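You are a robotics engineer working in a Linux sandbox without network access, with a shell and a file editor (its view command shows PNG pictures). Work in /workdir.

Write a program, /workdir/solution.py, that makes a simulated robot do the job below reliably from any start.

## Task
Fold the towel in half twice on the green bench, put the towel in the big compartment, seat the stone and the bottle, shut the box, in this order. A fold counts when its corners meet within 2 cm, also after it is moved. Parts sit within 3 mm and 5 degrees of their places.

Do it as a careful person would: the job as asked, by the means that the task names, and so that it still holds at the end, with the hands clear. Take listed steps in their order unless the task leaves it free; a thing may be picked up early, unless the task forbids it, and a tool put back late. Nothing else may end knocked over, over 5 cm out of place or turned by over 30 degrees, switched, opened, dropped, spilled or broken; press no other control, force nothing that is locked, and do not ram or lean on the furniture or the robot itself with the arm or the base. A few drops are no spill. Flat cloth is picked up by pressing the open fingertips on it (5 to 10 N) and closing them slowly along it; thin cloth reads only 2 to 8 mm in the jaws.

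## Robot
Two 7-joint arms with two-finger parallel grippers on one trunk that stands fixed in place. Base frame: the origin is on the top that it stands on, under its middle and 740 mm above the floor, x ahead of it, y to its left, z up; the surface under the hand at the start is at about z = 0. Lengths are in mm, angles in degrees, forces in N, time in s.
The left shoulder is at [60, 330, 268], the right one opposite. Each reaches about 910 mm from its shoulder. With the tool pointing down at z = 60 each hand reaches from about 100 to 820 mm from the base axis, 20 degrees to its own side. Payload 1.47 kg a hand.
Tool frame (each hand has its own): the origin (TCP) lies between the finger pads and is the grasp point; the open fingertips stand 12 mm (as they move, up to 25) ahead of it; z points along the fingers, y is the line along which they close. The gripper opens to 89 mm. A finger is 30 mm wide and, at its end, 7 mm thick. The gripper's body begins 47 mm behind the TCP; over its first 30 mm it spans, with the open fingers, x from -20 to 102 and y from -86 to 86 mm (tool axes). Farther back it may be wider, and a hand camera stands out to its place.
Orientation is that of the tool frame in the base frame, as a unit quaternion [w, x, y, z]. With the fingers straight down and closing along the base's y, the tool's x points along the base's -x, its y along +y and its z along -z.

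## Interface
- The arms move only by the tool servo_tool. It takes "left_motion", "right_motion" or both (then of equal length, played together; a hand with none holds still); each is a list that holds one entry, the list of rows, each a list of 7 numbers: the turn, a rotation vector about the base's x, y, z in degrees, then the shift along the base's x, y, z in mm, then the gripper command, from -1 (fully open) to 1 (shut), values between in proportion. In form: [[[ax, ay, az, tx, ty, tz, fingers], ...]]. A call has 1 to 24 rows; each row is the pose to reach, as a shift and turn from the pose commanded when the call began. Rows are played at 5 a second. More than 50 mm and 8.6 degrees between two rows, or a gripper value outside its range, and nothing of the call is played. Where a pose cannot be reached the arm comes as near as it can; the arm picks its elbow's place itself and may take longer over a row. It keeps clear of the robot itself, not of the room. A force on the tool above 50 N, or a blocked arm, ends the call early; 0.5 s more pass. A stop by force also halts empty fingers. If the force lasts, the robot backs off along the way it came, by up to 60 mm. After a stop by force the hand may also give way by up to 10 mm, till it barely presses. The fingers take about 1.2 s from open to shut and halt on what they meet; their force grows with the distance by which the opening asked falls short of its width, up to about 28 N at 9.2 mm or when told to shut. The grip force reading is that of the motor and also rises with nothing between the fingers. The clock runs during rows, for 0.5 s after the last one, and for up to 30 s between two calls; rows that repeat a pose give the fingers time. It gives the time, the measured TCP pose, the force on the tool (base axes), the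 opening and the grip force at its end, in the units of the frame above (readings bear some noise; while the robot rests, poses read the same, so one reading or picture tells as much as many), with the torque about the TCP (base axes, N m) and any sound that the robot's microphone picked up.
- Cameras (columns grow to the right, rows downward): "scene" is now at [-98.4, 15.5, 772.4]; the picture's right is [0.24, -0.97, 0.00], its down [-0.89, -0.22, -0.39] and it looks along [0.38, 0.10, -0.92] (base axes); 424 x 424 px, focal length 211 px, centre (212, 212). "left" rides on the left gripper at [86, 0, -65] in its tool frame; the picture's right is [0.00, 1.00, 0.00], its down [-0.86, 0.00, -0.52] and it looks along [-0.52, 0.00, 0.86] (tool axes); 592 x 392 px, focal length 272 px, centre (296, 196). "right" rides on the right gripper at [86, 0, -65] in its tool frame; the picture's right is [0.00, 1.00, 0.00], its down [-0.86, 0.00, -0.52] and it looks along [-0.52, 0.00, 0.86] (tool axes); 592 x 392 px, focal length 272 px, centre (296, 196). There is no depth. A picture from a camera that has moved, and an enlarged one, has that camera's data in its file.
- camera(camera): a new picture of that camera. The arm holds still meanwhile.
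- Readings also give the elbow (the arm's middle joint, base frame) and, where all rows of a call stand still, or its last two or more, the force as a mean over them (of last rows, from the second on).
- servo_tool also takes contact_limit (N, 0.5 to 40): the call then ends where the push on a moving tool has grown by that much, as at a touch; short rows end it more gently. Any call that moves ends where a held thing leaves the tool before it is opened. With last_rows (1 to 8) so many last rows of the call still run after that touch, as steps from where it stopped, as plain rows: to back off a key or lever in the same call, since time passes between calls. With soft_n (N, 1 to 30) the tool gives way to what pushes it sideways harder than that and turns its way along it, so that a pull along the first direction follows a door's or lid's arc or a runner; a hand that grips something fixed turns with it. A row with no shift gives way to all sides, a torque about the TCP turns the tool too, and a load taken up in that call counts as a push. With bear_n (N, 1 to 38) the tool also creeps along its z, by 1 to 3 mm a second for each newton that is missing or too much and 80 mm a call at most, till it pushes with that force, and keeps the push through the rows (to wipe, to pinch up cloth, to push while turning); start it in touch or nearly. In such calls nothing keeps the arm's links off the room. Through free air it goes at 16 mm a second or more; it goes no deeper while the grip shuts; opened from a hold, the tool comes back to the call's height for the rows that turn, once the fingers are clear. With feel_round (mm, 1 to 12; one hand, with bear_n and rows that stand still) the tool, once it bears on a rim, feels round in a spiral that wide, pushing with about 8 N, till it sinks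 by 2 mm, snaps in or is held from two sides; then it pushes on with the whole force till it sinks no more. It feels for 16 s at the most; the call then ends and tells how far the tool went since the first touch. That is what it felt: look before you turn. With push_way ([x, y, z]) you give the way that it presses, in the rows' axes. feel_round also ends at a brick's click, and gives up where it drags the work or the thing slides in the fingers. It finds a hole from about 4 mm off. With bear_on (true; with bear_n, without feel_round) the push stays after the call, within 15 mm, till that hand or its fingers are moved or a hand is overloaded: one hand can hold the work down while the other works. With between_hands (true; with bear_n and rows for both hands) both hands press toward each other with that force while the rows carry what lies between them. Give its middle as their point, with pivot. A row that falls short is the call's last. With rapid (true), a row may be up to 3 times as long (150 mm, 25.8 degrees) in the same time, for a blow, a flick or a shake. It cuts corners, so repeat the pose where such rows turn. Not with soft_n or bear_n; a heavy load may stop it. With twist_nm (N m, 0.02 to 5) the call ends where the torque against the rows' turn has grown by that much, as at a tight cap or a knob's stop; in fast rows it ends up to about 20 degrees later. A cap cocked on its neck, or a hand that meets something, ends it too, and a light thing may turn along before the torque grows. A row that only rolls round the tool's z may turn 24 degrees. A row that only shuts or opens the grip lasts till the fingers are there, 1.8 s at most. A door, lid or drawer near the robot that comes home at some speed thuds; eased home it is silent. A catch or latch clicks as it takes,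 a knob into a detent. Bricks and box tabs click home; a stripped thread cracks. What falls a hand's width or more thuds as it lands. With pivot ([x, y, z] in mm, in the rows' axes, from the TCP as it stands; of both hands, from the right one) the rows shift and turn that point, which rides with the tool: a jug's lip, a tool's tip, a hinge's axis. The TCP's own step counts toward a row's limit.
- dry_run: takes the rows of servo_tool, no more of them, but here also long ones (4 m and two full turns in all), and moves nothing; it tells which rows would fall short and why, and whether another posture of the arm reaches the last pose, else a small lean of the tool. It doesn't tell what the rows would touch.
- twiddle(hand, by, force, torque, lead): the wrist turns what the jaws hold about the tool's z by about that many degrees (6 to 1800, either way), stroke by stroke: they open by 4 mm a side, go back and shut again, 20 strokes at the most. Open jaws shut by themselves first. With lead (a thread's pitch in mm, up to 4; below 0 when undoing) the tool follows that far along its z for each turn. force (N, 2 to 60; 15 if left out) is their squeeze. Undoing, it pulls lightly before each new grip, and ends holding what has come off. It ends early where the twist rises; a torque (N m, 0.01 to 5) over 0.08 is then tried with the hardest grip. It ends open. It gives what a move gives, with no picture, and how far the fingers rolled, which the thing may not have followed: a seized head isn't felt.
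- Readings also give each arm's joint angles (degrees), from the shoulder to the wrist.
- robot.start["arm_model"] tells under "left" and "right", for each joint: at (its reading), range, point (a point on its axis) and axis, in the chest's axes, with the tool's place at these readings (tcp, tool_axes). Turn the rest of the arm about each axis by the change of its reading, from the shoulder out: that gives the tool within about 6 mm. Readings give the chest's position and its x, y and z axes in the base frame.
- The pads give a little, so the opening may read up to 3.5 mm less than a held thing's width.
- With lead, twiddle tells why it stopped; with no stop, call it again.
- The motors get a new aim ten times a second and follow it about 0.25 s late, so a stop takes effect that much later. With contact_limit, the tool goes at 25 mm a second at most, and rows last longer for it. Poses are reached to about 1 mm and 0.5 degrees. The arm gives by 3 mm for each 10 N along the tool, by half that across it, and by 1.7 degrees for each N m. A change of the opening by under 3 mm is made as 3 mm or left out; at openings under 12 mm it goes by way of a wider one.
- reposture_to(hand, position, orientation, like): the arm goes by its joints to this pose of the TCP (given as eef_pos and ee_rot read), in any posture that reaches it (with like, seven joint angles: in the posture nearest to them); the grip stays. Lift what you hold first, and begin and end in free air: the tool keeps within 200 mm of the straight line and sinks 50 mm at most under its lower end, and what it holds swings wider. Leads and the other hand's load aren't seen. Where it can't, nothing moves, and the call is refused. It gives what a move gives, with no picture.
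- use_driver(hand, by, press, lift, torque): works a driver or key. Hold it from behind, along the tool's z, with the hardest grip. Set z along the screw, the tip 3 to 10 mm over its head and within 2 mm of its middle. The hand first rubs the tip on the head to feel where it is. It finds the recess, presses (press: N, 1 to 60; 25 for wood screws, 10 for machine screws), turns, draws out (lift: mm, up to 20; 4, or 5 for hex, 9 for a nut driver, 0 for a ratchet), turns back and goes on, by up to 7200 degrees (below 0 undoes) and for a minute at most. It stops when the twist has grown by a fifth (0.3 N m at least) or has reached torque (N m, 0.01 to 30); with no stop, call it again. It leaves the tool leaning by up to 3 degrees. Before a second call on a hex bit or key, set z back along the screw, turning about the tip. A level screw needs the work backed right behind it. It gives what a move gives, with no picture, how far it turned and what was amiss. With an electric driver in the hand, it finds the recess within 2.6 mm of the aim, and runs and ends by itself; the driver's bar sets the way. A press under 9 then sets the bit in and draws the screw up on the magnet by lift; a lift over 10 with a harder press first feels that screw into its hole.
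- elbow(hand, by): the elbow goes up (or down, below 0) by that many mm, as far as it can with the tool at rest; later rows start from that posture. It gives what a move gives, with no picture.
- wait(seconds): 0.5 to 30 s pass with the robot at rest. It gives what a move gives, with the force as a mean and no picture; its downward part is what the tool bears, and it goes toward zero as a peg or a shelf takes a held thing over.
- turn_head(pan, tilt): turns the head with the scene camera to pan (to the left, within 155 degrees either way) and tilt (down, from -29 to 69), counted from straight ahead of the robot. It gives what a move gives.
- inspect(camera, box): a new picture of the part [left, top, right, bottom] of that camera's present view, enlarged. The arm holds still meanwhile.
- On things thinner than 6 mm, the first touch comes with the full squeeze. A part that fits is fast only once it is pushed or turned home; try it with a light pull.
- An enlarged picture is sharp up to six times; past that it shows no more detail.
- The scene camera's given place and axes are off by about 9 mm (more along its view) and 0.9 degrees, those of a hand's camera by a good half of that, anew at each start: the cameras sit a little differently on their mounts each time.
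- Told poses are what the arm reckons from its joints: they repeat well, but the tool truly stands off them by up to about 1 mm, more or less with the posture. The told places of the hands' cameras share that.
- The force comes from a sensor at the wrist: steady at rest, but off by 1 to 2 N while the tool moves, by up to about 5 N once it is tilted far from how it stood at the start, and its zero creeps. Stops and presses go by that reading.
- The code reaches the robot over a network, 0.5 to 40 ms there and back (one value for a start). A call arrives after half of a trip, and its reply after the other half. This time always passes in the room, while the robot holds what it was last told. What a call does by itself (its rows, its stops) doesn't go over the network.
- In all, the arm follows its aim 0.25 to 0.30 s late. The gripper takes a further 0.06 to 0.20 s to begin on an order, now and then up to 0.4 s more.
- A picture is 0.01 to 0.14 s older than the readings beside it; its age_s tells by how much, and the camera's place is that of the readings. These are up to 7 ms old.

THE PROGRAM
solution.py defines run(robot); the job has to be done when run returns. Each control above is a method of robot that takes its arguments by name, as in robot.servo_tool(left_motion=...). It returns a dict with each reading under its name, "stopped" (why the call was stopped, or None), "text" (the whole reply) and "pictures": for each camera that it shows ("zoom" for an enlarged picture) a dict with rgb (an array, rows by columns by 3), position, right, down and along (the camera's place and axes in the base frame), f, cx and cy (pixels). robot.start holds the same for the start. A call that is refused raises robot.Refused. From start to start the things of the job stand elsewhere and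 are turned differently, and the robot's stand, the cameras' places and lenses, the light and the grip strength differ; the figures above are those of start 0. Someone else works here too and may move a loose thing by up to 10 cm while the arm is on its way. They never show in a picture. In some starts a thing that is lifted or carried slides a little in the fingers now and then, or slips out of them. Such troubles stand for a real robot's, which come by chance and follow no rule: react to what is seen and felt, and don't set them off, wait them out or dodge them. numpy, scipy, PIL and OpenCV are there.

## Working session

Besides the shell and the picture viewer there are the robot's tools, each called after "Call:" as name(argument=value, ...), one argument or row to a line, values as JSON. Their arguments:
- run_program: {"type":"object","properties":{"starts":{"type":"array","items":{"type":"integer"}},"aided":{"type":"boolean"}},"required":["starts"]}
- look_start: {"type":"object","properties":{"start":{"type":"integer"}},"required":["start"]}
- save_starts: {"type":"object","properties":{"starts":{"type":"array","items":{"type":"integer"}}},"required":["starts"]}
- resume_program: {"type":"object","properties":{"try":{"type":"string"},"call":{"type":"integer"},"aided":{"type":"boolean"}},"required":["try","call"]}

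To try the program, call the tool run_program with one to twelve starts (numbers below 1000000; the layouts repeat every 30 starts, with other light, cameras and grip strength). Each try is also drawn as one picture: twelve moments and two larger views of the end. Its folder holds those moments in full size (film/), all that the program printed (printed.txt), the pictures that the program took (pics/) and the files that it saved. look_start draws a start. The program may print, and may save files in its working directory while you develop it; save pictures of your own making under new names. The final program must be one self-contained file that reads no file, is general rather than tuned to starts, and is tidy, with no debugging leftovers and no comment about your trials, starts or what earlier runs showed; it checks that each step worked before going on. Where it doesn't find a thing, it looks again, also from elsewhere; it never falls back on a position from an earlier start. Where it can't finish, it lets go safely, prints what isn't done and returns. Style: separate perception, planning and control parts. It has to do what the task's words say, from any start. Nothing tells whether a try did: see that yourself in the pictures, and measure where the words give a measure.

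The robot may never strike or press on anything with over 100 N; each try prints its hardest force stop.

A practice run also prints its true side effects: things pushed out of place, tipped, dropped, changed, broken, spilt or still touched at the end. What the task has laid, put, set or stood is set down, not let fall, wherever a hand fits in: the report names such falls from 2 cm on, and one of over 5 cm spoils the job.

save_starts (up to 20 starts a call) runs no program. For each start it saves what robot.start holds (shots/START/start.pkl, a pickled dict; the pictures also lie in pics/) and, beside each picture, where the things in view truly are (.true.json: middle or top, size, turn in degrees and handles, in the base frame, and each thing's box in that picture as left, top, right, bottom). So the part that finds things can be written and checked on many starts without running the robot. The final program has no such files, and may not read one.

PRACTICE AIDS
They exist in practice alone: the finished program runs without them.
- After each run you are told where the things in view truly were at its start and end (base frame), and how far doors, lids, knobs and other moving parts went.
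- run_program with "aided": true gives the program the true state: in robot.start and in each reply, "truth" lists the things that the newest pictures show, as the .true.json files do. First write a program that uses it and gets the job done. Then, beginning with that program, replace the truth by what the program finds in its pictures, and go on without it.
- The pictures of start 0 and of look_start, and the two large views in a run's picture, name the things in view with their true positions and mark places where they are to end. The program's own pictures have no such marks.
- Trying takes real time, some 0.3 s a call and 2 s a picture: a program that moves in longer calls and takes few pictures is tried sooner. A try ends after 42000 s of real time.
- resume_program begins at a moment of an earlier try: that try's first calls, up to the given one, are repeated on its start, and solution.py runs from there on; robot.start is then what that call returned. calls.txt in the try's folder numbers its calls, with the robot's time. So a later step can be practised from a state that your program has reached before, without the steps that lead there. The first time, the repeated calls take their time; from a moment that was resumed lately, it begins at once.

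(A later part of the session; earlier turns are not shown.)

View /workdir/dev/m.png

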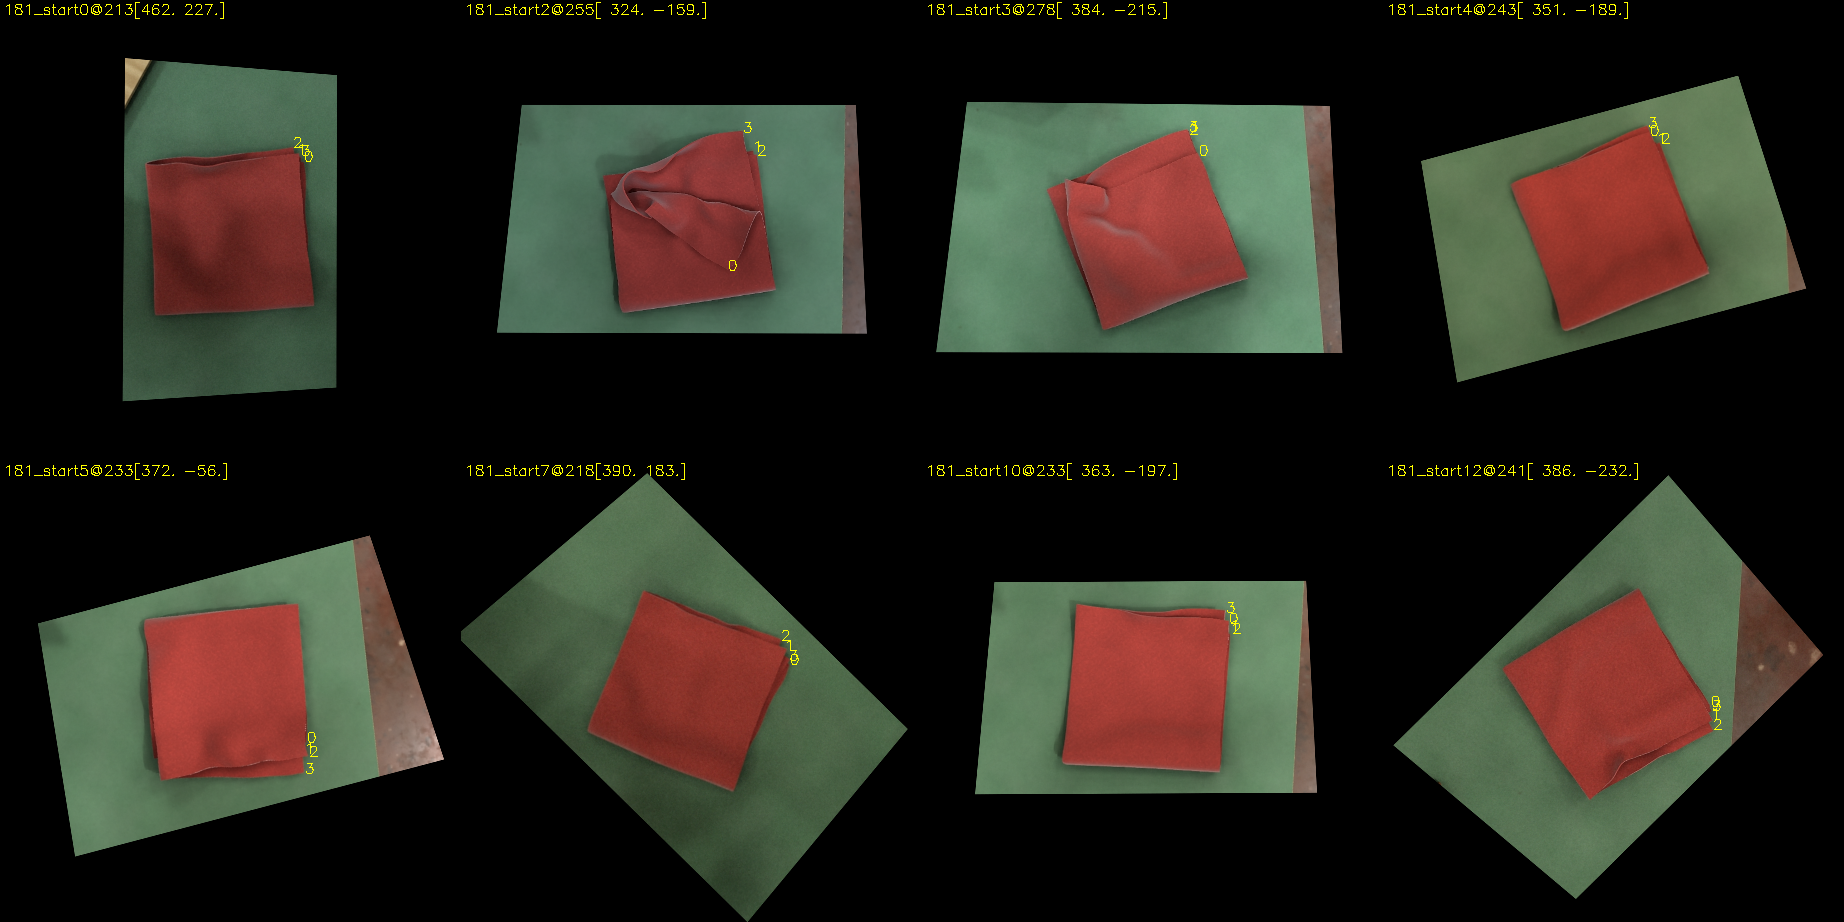

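```bash
cd /workdir && wc -l src/*.py && cat src/g_strokes.py
```

```text
   251 src/a_head.py
   103 src/b_view.py
   285 src/c_edges.py
   190 src/d_towel.py
   142 src/e_arm.py
    99 src/f_route.py
   142 src/g_parts.py
   600 src/g_strokes.py
   404 src/h_control.py
   191 src/i_parts.py
   123 src/i_unfurl.py
   334 src/j_folder.py
    32 src/k_job.py
  2896 total


# ======================================================================================
# Planning: handling the towel
#
# Every step with the towel is a stroke. A pinch takes it up by a hem near a corner. In the
# air the other hand takes that corner by its faces, and the first one runs down the hem to
# the next corner. Held so, the towel is halved at a station on the bench. The second fold,
# the flip, bites one end and lays it on the other, and the stow takes all four tips to the
# box. A spread draws the towel out when no corner lies free; a shift slides it under pressed
# fingertips. The frame of a bite faces the way the jaws close, into the cloth. A jaw's state
# is its frame, then its height and its tilt.
# ======================================================================================

BITE_DEPTH, CORNER_ROOM, SPINE_DEPTH = 15.0, 70.0, 32.0
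PINCH_ROOM, PINCH_INSET, FLAP_LENGTH, CORNER_DEPTH = 50.0, 3.0, 30.0, 20.0
HALF_SIDE, HOLDER_GRIP = TOWEL_SIDE / 2, (17.0, 16.0)
BERTH = {"stone": 50.0, "bottle": 80.0, "lid": 12.0}
TILTS = (0.0, 20.0, -20.0, 40.0, -40.0)
HOLDER_LEAN, RUNNER_LEAN, BANK, FLAP_SLANT = 50.0, 10.0, 40.0, 23.0


@dataclass(frozen=True)
class Jaw:
    """A hand at the towel with its camera to the left (side 1) or right (-1), and its wrist leaning to the other side.

    Its height is that of the lower corner of its fingertips.
    """
    hand: str
    side: int
    lean: float = 0.0

    def pose(self, state, opening=3.0):
        upright = tool_axes(state[..., 2] - 90 * self.side, 0.0, self.side * state[..., 4])
        axes, raised = upright @ turn(1, self.lean), 15 * np.sin(np.radians(self.lean))
        return Pose(at_height(state[..., :2], state[..., 3]) - raised * upright[..., 2] - tip_length(opening) * axes[..., 2], axes)


@dataclass(frozen=True)
class Rub:
    """How the fingertips go from a `first` to a `last` opening while they press on the cloth.

    The jaw goes ahead by the part `drift` of that change, and its rear finger stands lower by `heel`.
    `trim` is a tilt that makes up for how the hand is off level.
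    """
    first: float
    last: float
    drift: float
    heel: float
    force: float
    trim: float = 0.0

    @property
    def openings(self):
        return np.r_[[self.first] * 3, np.linspace(self.first, self.last, 11), self.last]

    def state(self, frames, opening, height=4.0):
        tilt = self.trim + np.degrees(np.arctan2(self.heel, max(opening + 7, 15)))
        return np.array([(*frame, height, tilt) for frame in placed(frames, self.drift * abs(opening - self.first))])


BITES = {"spread": Rub(42.0, 0.0, 0.2, 1.2, 8.0), "pinch": Rub(42.0, 0.0, 0.2, 0.3, 8.0),
         "flip": Rub(55.0, 0.0, 0.35, 2.0, 8.0), "stow": Rub(SPINE_DEPTH + 14, 0.0, 0.5, 4.0, 8.0), "shift": Rub(88.0, 88.0, 0.0, 0.0, 8.0)}
WIPE, PAT = Rub(14.0, 88.0, 0.5, 6.0, 4.0), Rub(0.0, 0.0, 0.0, 0.0, 3.0)


@dataclass(frozen=True)
class Stroke:
    """`kind` is "pinch", "halve", "flip", "stow", "spread" or "shift".

    The jaws hold at `offsets` to the left of the station, or for a pinch to the left of the hem.
    """
    kind: str
    offsets: tuple
    width: float
    length: float = TOWEL_SIDE

    @property
    def side(self):
        return 1 if sum(self.offsets) >= 0 else -1

    @property
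    def way(self):
        """(along, height) of the jaws at the station, and for a flip their tilt."""
        if self.kind == "spread":
            return (self.length, 400.0), (self.length - 215.0, 115.0), (0.0, 7.0)
        if self.kind == "halve":
            return (-60.0, 380.0), (-60.0, 298.0), (75.0, 245.0), (225.0, 115.0), (160.0, 120.0), (100.0, 98.0), (45.0, 45.0), (15.0, 8.0)
        if self.kind == "flip":
            angles = np.linspace(0, np.pi, 21)
            return tuple(zip(34 + (self.length - 69) * (1 - np.cos(angles)) / 2, 8 + 4 * angles + 100 * np.sin(angles) ** 1.4,
                             np.interp(angles, (1.25, 2.35), (0.0, -35.0))))
        return (125.0, 215.0), (120.0, 155.0), (70.0, 112.0), (15.0, 75.0), (-22.0, 34.0), (SPINE_DEPTH - 75, 15.0)

    @property
    def lifts(self):
        """(along, aside, height) by which a bite is lifted for the towel to hang."""
        if self.kind == "pinch":
            return (20.0, 30.0 * self.side, 130.0), (50.0, 70.0 * self.side, 250.0), (60.0, 80.0 * self.side, 400.0)
        return ((25.0, 0.0, 70.0), (85.0, 0.0, 130.0), (100.0, 0.0, 215.0)) if self.kind == "stow" else ((20.0, 0.0, 160.0), (45.0, 0.0, 300.0))

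    @property
    def release(self):
        """How wide the jaws open and how far they go back meanwhile, so that a finger on the cloth stays in place."""
        return {"flip": (50.0, 0.0), "stow": (40.0, 20.0), "halve": (14.0, 0.0)}.get(self.kind, (58.0, 29.0))

    @property
    def sheet(self):
        """The part of the bench that the cloth sweeps, in the station's frame."""
        first, last = (-25.0, self.length - 10) if self.kind == "spread" else (-25.0, 185.0)
        return Rect(np.array([(first + last) / 2, 0.0]), 0.0, (last - first, self.width))

    @property
    def stances(self):
        return [(Jaw(hand, side),) for hand in HANDS for side in (1, -1)]

    def state(self, station, along, height, tilt=0.0):
        return np.array([(*placed(station, along, offset), height, tilt) for offset in self.offsets])

    def middle(self, station):
        """Where the middle of the towel comes to lie."""
        if self.kind == "flip":
            return placed(station, 0.75 * self.length, *self.offsets)[:2]
        return placed(station, 0.0 if self.kind == "stow" else self.sheet.centre[0])[:2]

    def tips(self, station):
        """Frames at which the towel's free corners come to lie, facing into the cloth."""
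        if self.kind == "spread":
            return [placed(station, self.length + 30, 0.0, 180.0)]
        if self.kind == "halve":
            return [placed(station, 0.0, end * HALF_SIDE, -45 * end) for end in (1, -1)]
        return [placed(station, self.length, 0.0, 135 * self.side) if self.kind == "flip" else placed(station, -102.0)]

    def next_holds(self, frames):
        """The holds that the towel may offer once this stroke has laid it at these stations."""
        if self.kind == "halve":
            return [flipping_hold(placed(frames, 0.0, end * HALF_SIDE, -90 * end), end) for end in (1, -1)]
        if self.kind == "flip":
            return [stowing_hold(placed(frames, self.length / 2, *self.offsets))]
        return pinching_holds(placed(frames, self.length - 30, 0.0, 180.0))


@dataclass
class Hold:
    """The frames of the bites for a stroke, a cost for how little it promises and, for a flip, its station."""
    stroke: Stroke
    bites: list
    cost: float = 0.0
    station: np.ndarray = None

    def moved(self, origin, goals):
        return replace(self, bites=[moved(bite, origin, goals) for bite in self.bites],
                       station=None if self.station is None else moved(self.station, origin, goals))


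HALVE, SPREAD = Stroke("halve", (126.0, -126.0), TOWEL_SIDE), Stroke("spread", (0.0,), HALF_SIDE, 325.0)
STOW, SHIFT = Stroke("stow", (0.0,), HALF_SIDE), Stroke("shift", (0.0,), TOWEL_SIDE)


@dataclass
class Meeting:
    """The hands in the air: the `holder` takes a corner and holds it at `top`, the `runner` runs down the hem.

    The runner offers the corner with the pinched hem on top, so that it stands out from the fingertips as a flap,
    and banked, so that the rest of the hem falls clear of it. The flap is on the far side if `flap` is 1, else
    on the robot's; `roll` is the turn of the wrist that brings the hem on top, `swing` that of both hands about the vertical.
    """
    top: np.ndarray
    runner: str
    flap: int
    roll: float
    swing: float

    @classmethod
    def after(cls, pinch, jaw, top, swing):
        return cls(np.array(top), jaw.hand, -pinch.side * SIDES[jaw.hand], -180.0 * (pinch.side == jaw.side), swing)

    @property
    def holder(self):
        return other(self.runner)

    def pose(self, hand, out, down, lean, roll=0.0, swing=0.0):
        """A hand with its fingertips out to its own side and down from the top, and its wrist leaning to that side."""
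        bearing = 90 * SIDES[hand] + swing
        axes = tool_axes(bearing, lean) @ turn(2, SIDES[hand] * roll)
        return Pose(self.top + at_height(out * direction(bearing), -down) - tip_length(3.0) * axes[:, 2], axes)

    def offering(self, out, lean=85.0):
        return self.pose(self.runner, out, 20.0, lean, self.roll + self.flap * BANK, self.swing)

    def taking(self, away):
        """The holder with its pads on the corner of the flap, or `away` from it."""
        axes = self.offering(0.0).axes @ turn(2, self.roll) @ turn(0, 180 + SIDES[self.runner] * self.flap * FLAP_SLANT)
        return Pose(self.top - 20 * UP - (FLAP_LENGTH - CORNER_DEPTH + away + tip_length(3.0)) * axes[:, 2], axes)

    def holding(self, swing=0.0):
        """The holder with the hem towards the runner. The cloth curls to the flap's side, which `swing` makes up for."""
        return self.pose(self.holder, 0.0, 0.0, 20.0, swing=-self.flap * SIDES[self.runner] * swing)

    def running(self, out, down):
        return self.pose(self.runner, out, down, np.interp(down, (25.0, 90.0), (90.0, 80.0)))

    def margin(self, room):
        poses = {self.runner: (self.offering(0.0, 25.0), self.offering(0.0), self.offering(90.0), self.running(130.0, 30.0), self.running(70.0, 260.0)),
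                 self.holder: (self.taking(90.0), self.taking(0.0), self.holding())}
        postures = {hand: np.array([upright_posture(hand, pose) for pose in poses[hand]]) for hand in HANDS}
        return np.min([(room_gap(hand, joints, room.walls), 3 * joint_slack(joints), reach_slack(joints)) for hand in HANDS for joints in postures[hand]])

    def hangs(self):
        """The stances, states and postures in which the hands can hold the hem level once they have both of its corners."""
        for hands, facing in ((HANDS, 0.0), (HANDS[::-1], 180.0)):
            stance = tuple(Jaw(hand, side, HOLDER_LEAN if hand == self.holder else RUNNER_LEAN) for hand, side in zip(hands, (-1, 1)))
            state = HALVE.state(np.r_[self.top[:2], facing], 0.0, 400.0)
            starts = {self.holder: self.holding(), self.runner: self.running(30.0, 270.0)}
            joints = {jaw.hand: follow(jaw.hand, upright_posture(jaw.hand, starts[jaw.hand]), straight(starts[jaw.hand], jaw.pose(own)))[-1]
                      for jaw, own in zip(stance, state)}
            if min(map(joint_slack, joints.values())) > 8:
                yield stance, state, joints


def pinching_holds(tip, spread=90.0):
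    """The holds on the two hems of a corner. The frame `tip` faces between them; `spread` is the angle that they make."""
    return [Hold(Stroke("pinch", (way * PINCH_INSET,), 0.0), [placed(placed(tip, 0.0, 0.0, -way * spread / 2), PINCH_ROOM, way * PINCH_INSET)])
            for way in (1, -1)]


def flipping_hold(station, side, length=TOWEL_SIDE):
    """`station` faces from one pair of tips of the halved towel to the other, with the cloth on its left (side 1) or right."""
    offset = side * HALF_SIDE / 2
    return Hold(Stroke("flip", (offset,), HALF_SIDE, length), [placed(station, BITE_DEPTH, offset)], station=station)


def stowing_hold(spine):
    """`spine` faces from the middle of the second fold into the cloth."""
    return Hold(STOW, [placed(spine, SPINE_DEPTH - BITES["stow"].first / 2)])


def plucking_holds(points, cost=0.0):
    """Holds on the top layer alone, by which the towel falls open however it is folded."""
    return [Hold(SPREAD, [np.r_[point, facing]], cost) for point in points for facing in range(0, 360, 45)]


def unfolding_holds(towel):
    """The holds that take a rumpled towel up by a corner, or else lay a corner free. A stroke costs about 40."""
    def bite(index):
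        return placed(np.r_[towel.at(index), towel.inward(index)], BITE_DEPTH)

    def hem(index):
        """How likely the outline is an edge of the cloth's own there."""
        return towel.thinness(bite(index)) * (0.3 + 0.7 * towel.free.take(index, mode="wrap"))

    holds = [Hold(SPREAD, [bite(index)], 130 - 25 * hem(index)) for index in range(0, len(towel.outline), 30)]
    holds += plucking_holds([point for point in towel.prism.lattice(40) if towel.depth_inside(point) > 25], 160.0)
    for corner in towel.corners:
        tip = np.sqrt(corner.merit) * towel.thinness(placed(corner.frame, 26.0))
        for hold in pinching_holds(corner.frame, corner.spread):
            way = hold.stroke.side
            flat = hem(corner.index + 35 * way) * np.sqrt(hem(corner.index + 60 * way)) * min(towel.smooth_run(corner.index, way) / 75, 1.0)
            holds.append(replace(hold, cost=170 * (1 - np.sqrt(tip * flat))))
            holds.append(Hold(SPREAD, [bite(corner.index + int(way * CORNER_ROOM))], 130 - 15 * (tip + hem(corner.index + int(way * CORNER_ROOM)))))
    return holds


def folded_holds(towel, stroke, station):
    """The next holds on a towel that a stroke has folded at a station; none if its outline is not that of the fold."""
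    middle = np.r_[towel.prism.centre, station[2] + wrap(towel.prism.yaw - station[2], 90.0)]
    size = np.ptp(np.percentile(towel.seen_from(middle), (8, 92), axis=0), axis=0)
    excess = size - (HALF_SIDE, stroke.width)
    note("folded?", excess, towel.area / size.prod())
    if (excess > 22).any() or (excess < -22).any() or not 0.9 < towel.area / size.prod() < 1.06:
        return []
    if stroke.kind == "flip":
        return [stowing_hold(placed(middle, towel.edge_ahead(middle, 20.0)))]
    tips = {end: towel.square_corner(placed(middle, -size[0] / 2, end * size[1] / 2, -45 * end))[:2] for end in (1, -1)}
    holds = [flipping_hold(np.r_[tips[end], heading(tips[-end] - tips[end])], end, norm(tips[1] - tips[-1])) for end in tips]
    return [replace(hold, bites=[placed(bite, towel.edge_ahead(bite, 15.0) + BITE_DEPTH) for bite in hold.bites]) for hold in holds]


def arm_margin(hand, joints, room, opening):
    """How far a working arm is from its limits and from the room."""
    tool = arm_chain(hand, joints)[2]
    prisms = [prism for prism in (*room.prisms.values(), *FEET[:2], *FEET[4:]) if (tool.point[..., 2] < prism.height + 100).any()]
    points = gripper_points(opening)
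    from_shoulder = (norm(arm_spheres(hand, joints) - SHOULDER[other(hand)]) - SPHERE_RADII).min(-1)
    return np.min([3 * (joint_slack(joints) - 3), reach_slack(joints) - 3, room_gap(hand, joints, room.walls) - 13,
                   3 * things_gap(tool, points, prisms), things_gap(tool, points, FEET[2:4]) - 21,
< truncated lines 302-389 >
...SHIFT:
            spots += [moved(at_height(point, 0.0), self.carry[0][0, :3], glide(self.carry + self.lay, 40.0)[:, 0, :3])[:, :2]
                      for point in towel.outline[::20]]
        elif self.stroke is SPREAD:
            spots += [self.carry[-2][0, :2] + 45 * ring, sheet]
        elif self.stroke is HALVE:
            spots = [sheet]
        elif self.meeting:
            spots.append(self.meeting.top[:2] + 40 * ring)
        hull = cv2.convexHull(np.concatenate(spots).astype(np.float32))[:, 0]
        normals = -left_of(unit(np.roll(hull, -1, 0) - hull))
        gaps = (points @ normals.T - (hull * normals).sum(1)).max(-1)
        return np.minimum(gaps, self.sequel.sweeps(towel, points)) if self.sequel else gaps


def spanned(state, span):
    """The state of two jaws with them that far apart."""
    middle = state[:, :2].mean(0)
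    return np.c_[middle + unit(state[:, :2] - middle) * span / 2, state[:, 2:]]


def halving_states(course, station, grips):
    """The jaws' states on the way of a halving, for fingertips that hold at (depth, inset) from their corners."""
    states = []
    for key, planned, slope in zip(HALVE.way, [course.carry[-1], *course.lay], (90, 90, 100, 135, 95, 55, 25, 0)):
        keys = [key + (depth - 12.0) * direction(-slope) for depth, _ in grips]
        states.append(np.array([(*placed(station, along, side * (HALF_SIDE - inset)), height, own[4])
                                for (along, height), (_, inset), side, own in zip(keys, grips, (1, -1), planned)]))
    return states


class StrokePlanner:
    """Finds for a hold the hands and the station from which the later strokes can be made too."""

    SHIFTING, IN_THE_WAY = 16.0, {"stone": 5.0, "bottle": 5.0, "lid": 8.0}

    def __init__(self, room, box):
        room = room.without("towel", *SEATS)
        self.box, self.room = box, room.with_open_box()
        self.grid = Grid(room.bench.centre, np.ptp(room.bench.corners(), axis=0) / 2 + 60, 8.0)
        self.clearance = room.clearance(self.grid.points)
        self.frames, self.stations, self.meetings = {}, {}, {}

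    def _meeting(self, pinch, jaw):
        """Where the hands meet after a pinch: with room for the arms, and over a clear part of the bench."""
        if (pinch, jaw) not in self.meetings:
            meetings = [Meeting.after(pinch, jaw, (x, y, 480.0), swing)
                        for x, y, swing in itertools.product((350, 385, 420), range(-120, 121, 60), (0.0, 14.0, -14.0))]
            self.meetings[pinch, jaw] = min(meetings, key=lambda meeting: tightness(meeting.margin(self.room) / 1.5)
                                            - min(self.room.clearance(meeting.top[:2]), 120) / 60)
        return self.meetings[pinch, jaw]

    @staticmethod
    def _sheets(stroke, frames):
        return np.stack([placed(frames, *point)[..., :2] for point in stroke.sheet.lattice(50)], -2)

    def _free_frames(self, stroke):
        """The stations at which the cloth has room, how much, and the cost of the strokes that would follow."""
        if stroke is STOW:
            centre = self.box.pose.outward(at_height(COMPARTMENT.centre, 0.0))
            return np.array([(*centre[:2], self.box.yaw + turned) for turned in range(0, 360, 90)]), np.full(4, 99.0), np.zeros(4)
        frames = np.array(list(itertools.product(range(0, 680, 22), range(-506, 507, 22), range(0, 360, 15))), float)
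        middles = placed(frames, stroke.sheet.centre[0])[:, :2]
        frames = frames[np.max([norm(middles - SHOULDER[hand][:2]) for hand in HANDS], axis=0) < 760]
        margins = self.grid.read(self.clearance, self._sheets(stroke, frames), -99.0).min(1)
        free = np.flatnonzero(margins > 0)
        free = free[np.linspace(0, len(free) - 1, min(len(free), 2500)).astype(int)]
        onward = np.array([self._costs(hold) for hold in stroke.next_holds(frames[free])])
        onward = np.minimum(onward - onward.min(initial=999.0), 2 * self.SHIFTING)
        return frames[free], margins[free], onward.min(0)

    def _workable(self, stroke, stance):
        """The stations at which a stance can make a stroke, their costs and the hands' difference in winding."""
        if stroke not in self.frames:
            self.frames[stroke] = self._free_frames(stroke)
        if (stroke, stance) not in self.stations:
            (frames, margins, onward), first = self.frames[stroke], None
            for key in ((stroke.way[-1][0] - stroke.release[1], 45.0), *stroke.way[::-1]):
                _, margin, winding = self._poise_at(stroke, stance, frames, key)
                first = winding if first is None else first
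                keep = (margin > 0) & (winding == first).all(0)
                frames, margins, onward, first = frames[keep], np.minimum(margins, margin)[keep], onward[keep], first[:, keep]
            self.stations[stroke, stance] = frames, tightness(margins) + onward, first[0] - first[-1]
        return self.stations[stroke, stance]

    def _poise_at(self, stroke, stance, frames, key):
        along, height = key
        tilts, opening = (TILTS, 3.0) if height > 50 else ({"spread": TILTS[:3], "halve": (20.0, 5.0), "stow": (0.0,)}[stroke.kind], 30.0)
        return poise(stance, [placed(frames, along, offset) for offset in stroke.offsets], height, tilts, self.room, opening)

    def _passing(self, stance, keys):
        """What it costs a hand to pass one (frames, height, tilt, opening) after another."""
        _, margins, turns = zip(*(poise(stance, [frames], height, [tilt], self.room, opening) for frames, height, tilt, opening in keys))
        return tightness(np.min(margins, axis=0) * (np.ptp(turns, axis=0)[0] == 0))

    def _taking(self, hold, stance):
        """For holds with arrays of frames: the jaws' first states, and what it costs a stance to make the stroke."""
        stroke = hold.stroke
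        bitten, margin, winding = poise(stance, hold.bites, 0.0, TILTS[:1], self.room, BITES[stroke.kind].first + 6)
        if stroke.kind == "flip":
            keys = [(BITE_DEPTH, 0.0, 0.0, 60.0), (stroke.length - 25, 0.0, 0.0, 70.0)] + [(*key, 30.0) for key in stroke.way[10::5]]
            return [bitten], self._passing(stance, [(placed(hold.station, along, *stroke.offsets), *rest) for along, *rest in keys])
        states = [bitten]
        for *place, height in stroke.lifts:
            lifted, good = bitten.copy(), margin > 0
            lifted[:, good], high, high_winding = poise(stance, [placed(hold.bites[0][good], *place)], height, TILTS, self.room)
            margin[good] = np.where((high_winding == winding[:, good]).all(0), np.minimum(margin[good], high), 0.0)
            states.append(lifted)
        laying = 0.0 if stroke.kind == "pinch" else self._workable(stroke, stance)[1].min(initial=np.inf)
        return states, tightness(margin) + laying

    def _costs(self, hold):
        """For holds with arrays of frames: the cost of the stroke in the best stance, and after a flip that of stowing."""
        costs = np.min([self._taking(hold, stance)[1] for stance in hold.stroke.stances], axis=0)
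        if hold.stroke.kind == "flip":
            costs += np.minimum(self._costs(*hold.stroke.next_holds(hold.station)), 3 * self.SHIFTING)
        return costs

    def onward(self, stroke, stance, carry, joints, loose, dread=1.0):
        """The best course for jaws that start from these postures and first pass the states `carry`, or None.

        `dread` weighs the cost of having loose things in the way.
        """
        frames, costs, twists = self._workable(stroke, stance)
        winding, sheets = windings(stance, carry[0], [joints[jaw.hand] for jaw in stance]), self._sheets(stroke, frames)
        costs = np.where(twists == winding[0] - winding[-1], costs + norm(frames[:, :2] - carry[0][0, :2]) / 150, np.inf)
        for name, prism in loose.items():
            costs += dread * self.IN_THE_WAY[name] * (prism.distance(sheets).min(-1, initial=999) < BERTH[name])
        for _ in range(12):
            if not np.isfinite(costs).any():
                break
            best = costs.argmin()
            keys = [self._poise_at(stroke, stance, frames[best:best + 1], key) for key in stroke.way]
            unwind = 360.0 * (keys[0][2][0, 0] - winding[0])
            lay = [states[:, 0] + [0, 0, unwind, 0, 0] for states, _, _ in keys]
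            middle = glide([carry[-1], lay[0]], 10.0)
            middle = middle[len(middle) // 2]
            middle[:, 3] = lay[0][:, 3]
            leaving = np.c_[placed(lay[-1], -stroke.release[1]), lay[-1][:, 3:] + [60.0, 0]]
            for pull in (0.0, 0.3, 0.6):
                via = middle + np.r_[pull * ((420.0, 0.0) - middle[:, :2].mean(0)), 0, 0, 0]
                if way_margin(stance, joints, [*carry, via, *lay, leaving], self.room) > 0:
                    return Course(stroke, stance, frames[best] + [0, 0, unwind], [*carry, via, lay[0]], lay[1:], costs[best])
            costs[(norm(frames[:, :2] - frames[best, :2]) < 40) & (np.abs(wrap(frames[:, 2] - frames[best, 2])) < 20)] = np.inf
        return None

    def halving(self, meeting, loose):
        """The best course on from a meeting of the hands, or None."""
        courses = [self.onward(HALVE, stance, [state], joints, loose) for stance, state, joints in meeting.hangs()]
        return min(filter(None, courses), key=lambda course: course.cost, default=None)

    def _course(self, hold, stance, carry, loose):
        joints = postures_at(stance, carry[0])
        if hold.stroke.kind == "pinch":
            meeting = self._meeting(hold.stroke, *stance)
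            sequel = way_margin(stance, joints, carry, self.room) > 0 and self.halving(meeting, loose)
            return sequel and Course(hold.stroke, stance, sequel.station, carry, [], sequel.cost, meeting, sequel)
        if hold.stroke.kind != "flip":
            return self.onward(hold.stroke, stance, carry, joints, loose)
        states = carry + [hold.stroke.state(hold.station, *key) for key in hold.stroke.way]
        if way_margin(stance, joints, states[::3] + states[-1:], self.room) > 0:
            return Course(hold.stroke, stance, hold.station, states[:17], states[17:], 0.0)
        return None

    def _shifts(self, hold, towel):
        """Courses that slide the towel to where a hold can be taken with room to spare."""
        start = np.r_[towel.prism.centre, hold.bites[0][2]]
        steps = np.array(list(itertools.product(range(-360, 361, 30), range(-360, 361, 30), range(-180, 181, 18))), float)
        rim = at_height(towel.outline[::30], 0.0)
        first, midway, last = (-np.min([self.grid.read(self.clearance, moved(point, start, start + part * steps), -99.0) for point in rim], axis=0)
                               for part in (0.0, 0.5, 1.0))
        allowed = 30.0 if hold.stroke.kind in ("spread", "pinch") else -5.0
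        keep = (midway < np.maximum(1.5 * allowed, first + 5)) & (last < allowed) & (norm(steps) > 40)
        steps, costs = steps[keep], (norm(steps[:, :2]) / 40 + np.abs(steps[:, 2]) / 12 + 0.2 * (midway.clip(0) + (last + 10).clip(0)))[keep]
        for slip in ((0, 0, 0), (18, 18, 12), (-18, -18, 12), (18, -18, -12), (-18, 18, -12)):
            costs = costs + self._costs(hold.moved(start, start + steps + slip)).clip(max=90.0 if any(slip) else np.inf) / 5
            keep = np.argsort(costs)[:min(np.isfinite(costs).sum(), 600)]
            steps, costs = steps[keep], costs[keep]
        for stance, turned in itertools.product(SHIFT.stances, (0.0, 45.0, -45.0)) if len(steps) else ():
            totals = costs + abs(turned) / 10 + self._passing(stance, [(start + part * steps + [0, 0, turned], 0.0, 0.0, FULL_OPENING) for part in (0, 0.5, 1)])
            states = [np.r_[start + part * steps[totals.argmin()] + [0, 0, turned], 0.0, 0.0][None] for part in (0, 1)]
            if np.isfinite(totals.min()) and way_margin(stance, postures_at(stance, states[0]), states, self.room, FULL_OPENING) > 0:
                yield Course(SHIFT, stance, states[1][0, :3], states[:1], states[1:], hold.cost + totals.min())

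    def courses(self, holds, towel, loose, shifts_made):
        """Courses for these holds or towards them, the most promising first. `loose` has the things that can be put aside."""
        options = []
        for stroke in {hold.stroke for hold in holds}:
            group = [hold for hold in holds if hold.stroke == stroke]
            joined = Hold(stroke, list(np.swapaxes([hold.bites for hold in group], 0, 1)), station=np.array([hold.station for hold in group]))
            takings = [self._taking(joined, stance) for stance in stroke.stances]
            later = np.nan_to_num(self._costs(joined)) - np.nan_to_num(np.min([costs for _, costs in takings], axis=0))
            for stance, (carry, costs) in zip(stroke.stances, takings):
                options += [(group[index].cost + costs[index] + later[index], group[index], stance, [states[:, index] for states in carry])
                            for index in np.flatnonzero(np.isfinite(costs))]
        shifting = self.SHIFTING * (1 + shifts_made)
        options += [(hold.cost + shifting + 15, hold, None, None) for hold in sorted(holds, key=lambda hold: hold.cost)[:4]]
        while options:
            options.sort(key=lambda option: -option[0])
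            cost, hold, stance, carry = options.pop()
            if hold is None:
                yield carry
            elif stance is None:
                options += [(course.cost + shifting, None, None, course) for course in self._shifts(hold, towel)]
            elif course := self._course(hold, stance, carry, loose):
                yield replace(course, cost=cost)


def plan_approach(course, room):
    """The posture just over the bite, or None if the arm cannot get there."""
    (jaw,), opening = course.stance, BITES[course.stroke.kind].first
    joints, idle = upright_posture(jaw.hand, jaw.pose(course.carry[0][0] + [0, 0, 0, 85.0, 0])), resting_posture(other(jaw.hand))
    refused = any(arm == jaw.hand and np.abs(joints - posture).max() < 2 for arm, posture in room.refused)
    if refused or min(arm_margin(jaw.hand, joints, room, opening), pair_margin({jaw.hand: joints})) <= 0:
        return None
    route = find_route(jaw.hand, resting_posture(jaw.hand), joints, lambda trial: posture_gap(jaw.hand, trial, room, idle, opening), room)
    return joints if route else None


def plan_parking(thing, course, towel, room):
    """A carry that takes a thing out of a course's way, and as far as can be out of the reach that the hands share."""
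    def cost_of(points):
        shared = np.max([norm(points - SHOULDER[hand][:2]) for hand in HANDS], axis=0).min(1)
        return 0.3 * (850 - shared).clip(0) + 3 * (BERTH[thing.name] + 25 - course.sweeps(towel, points).min(1)).clip(0)

    carries = (plan_carry(thing, goals, costs, room) for goals, costs in free_poses(thing, room, cost_of))
    return next((carry for carry in carries if carry), None)
```

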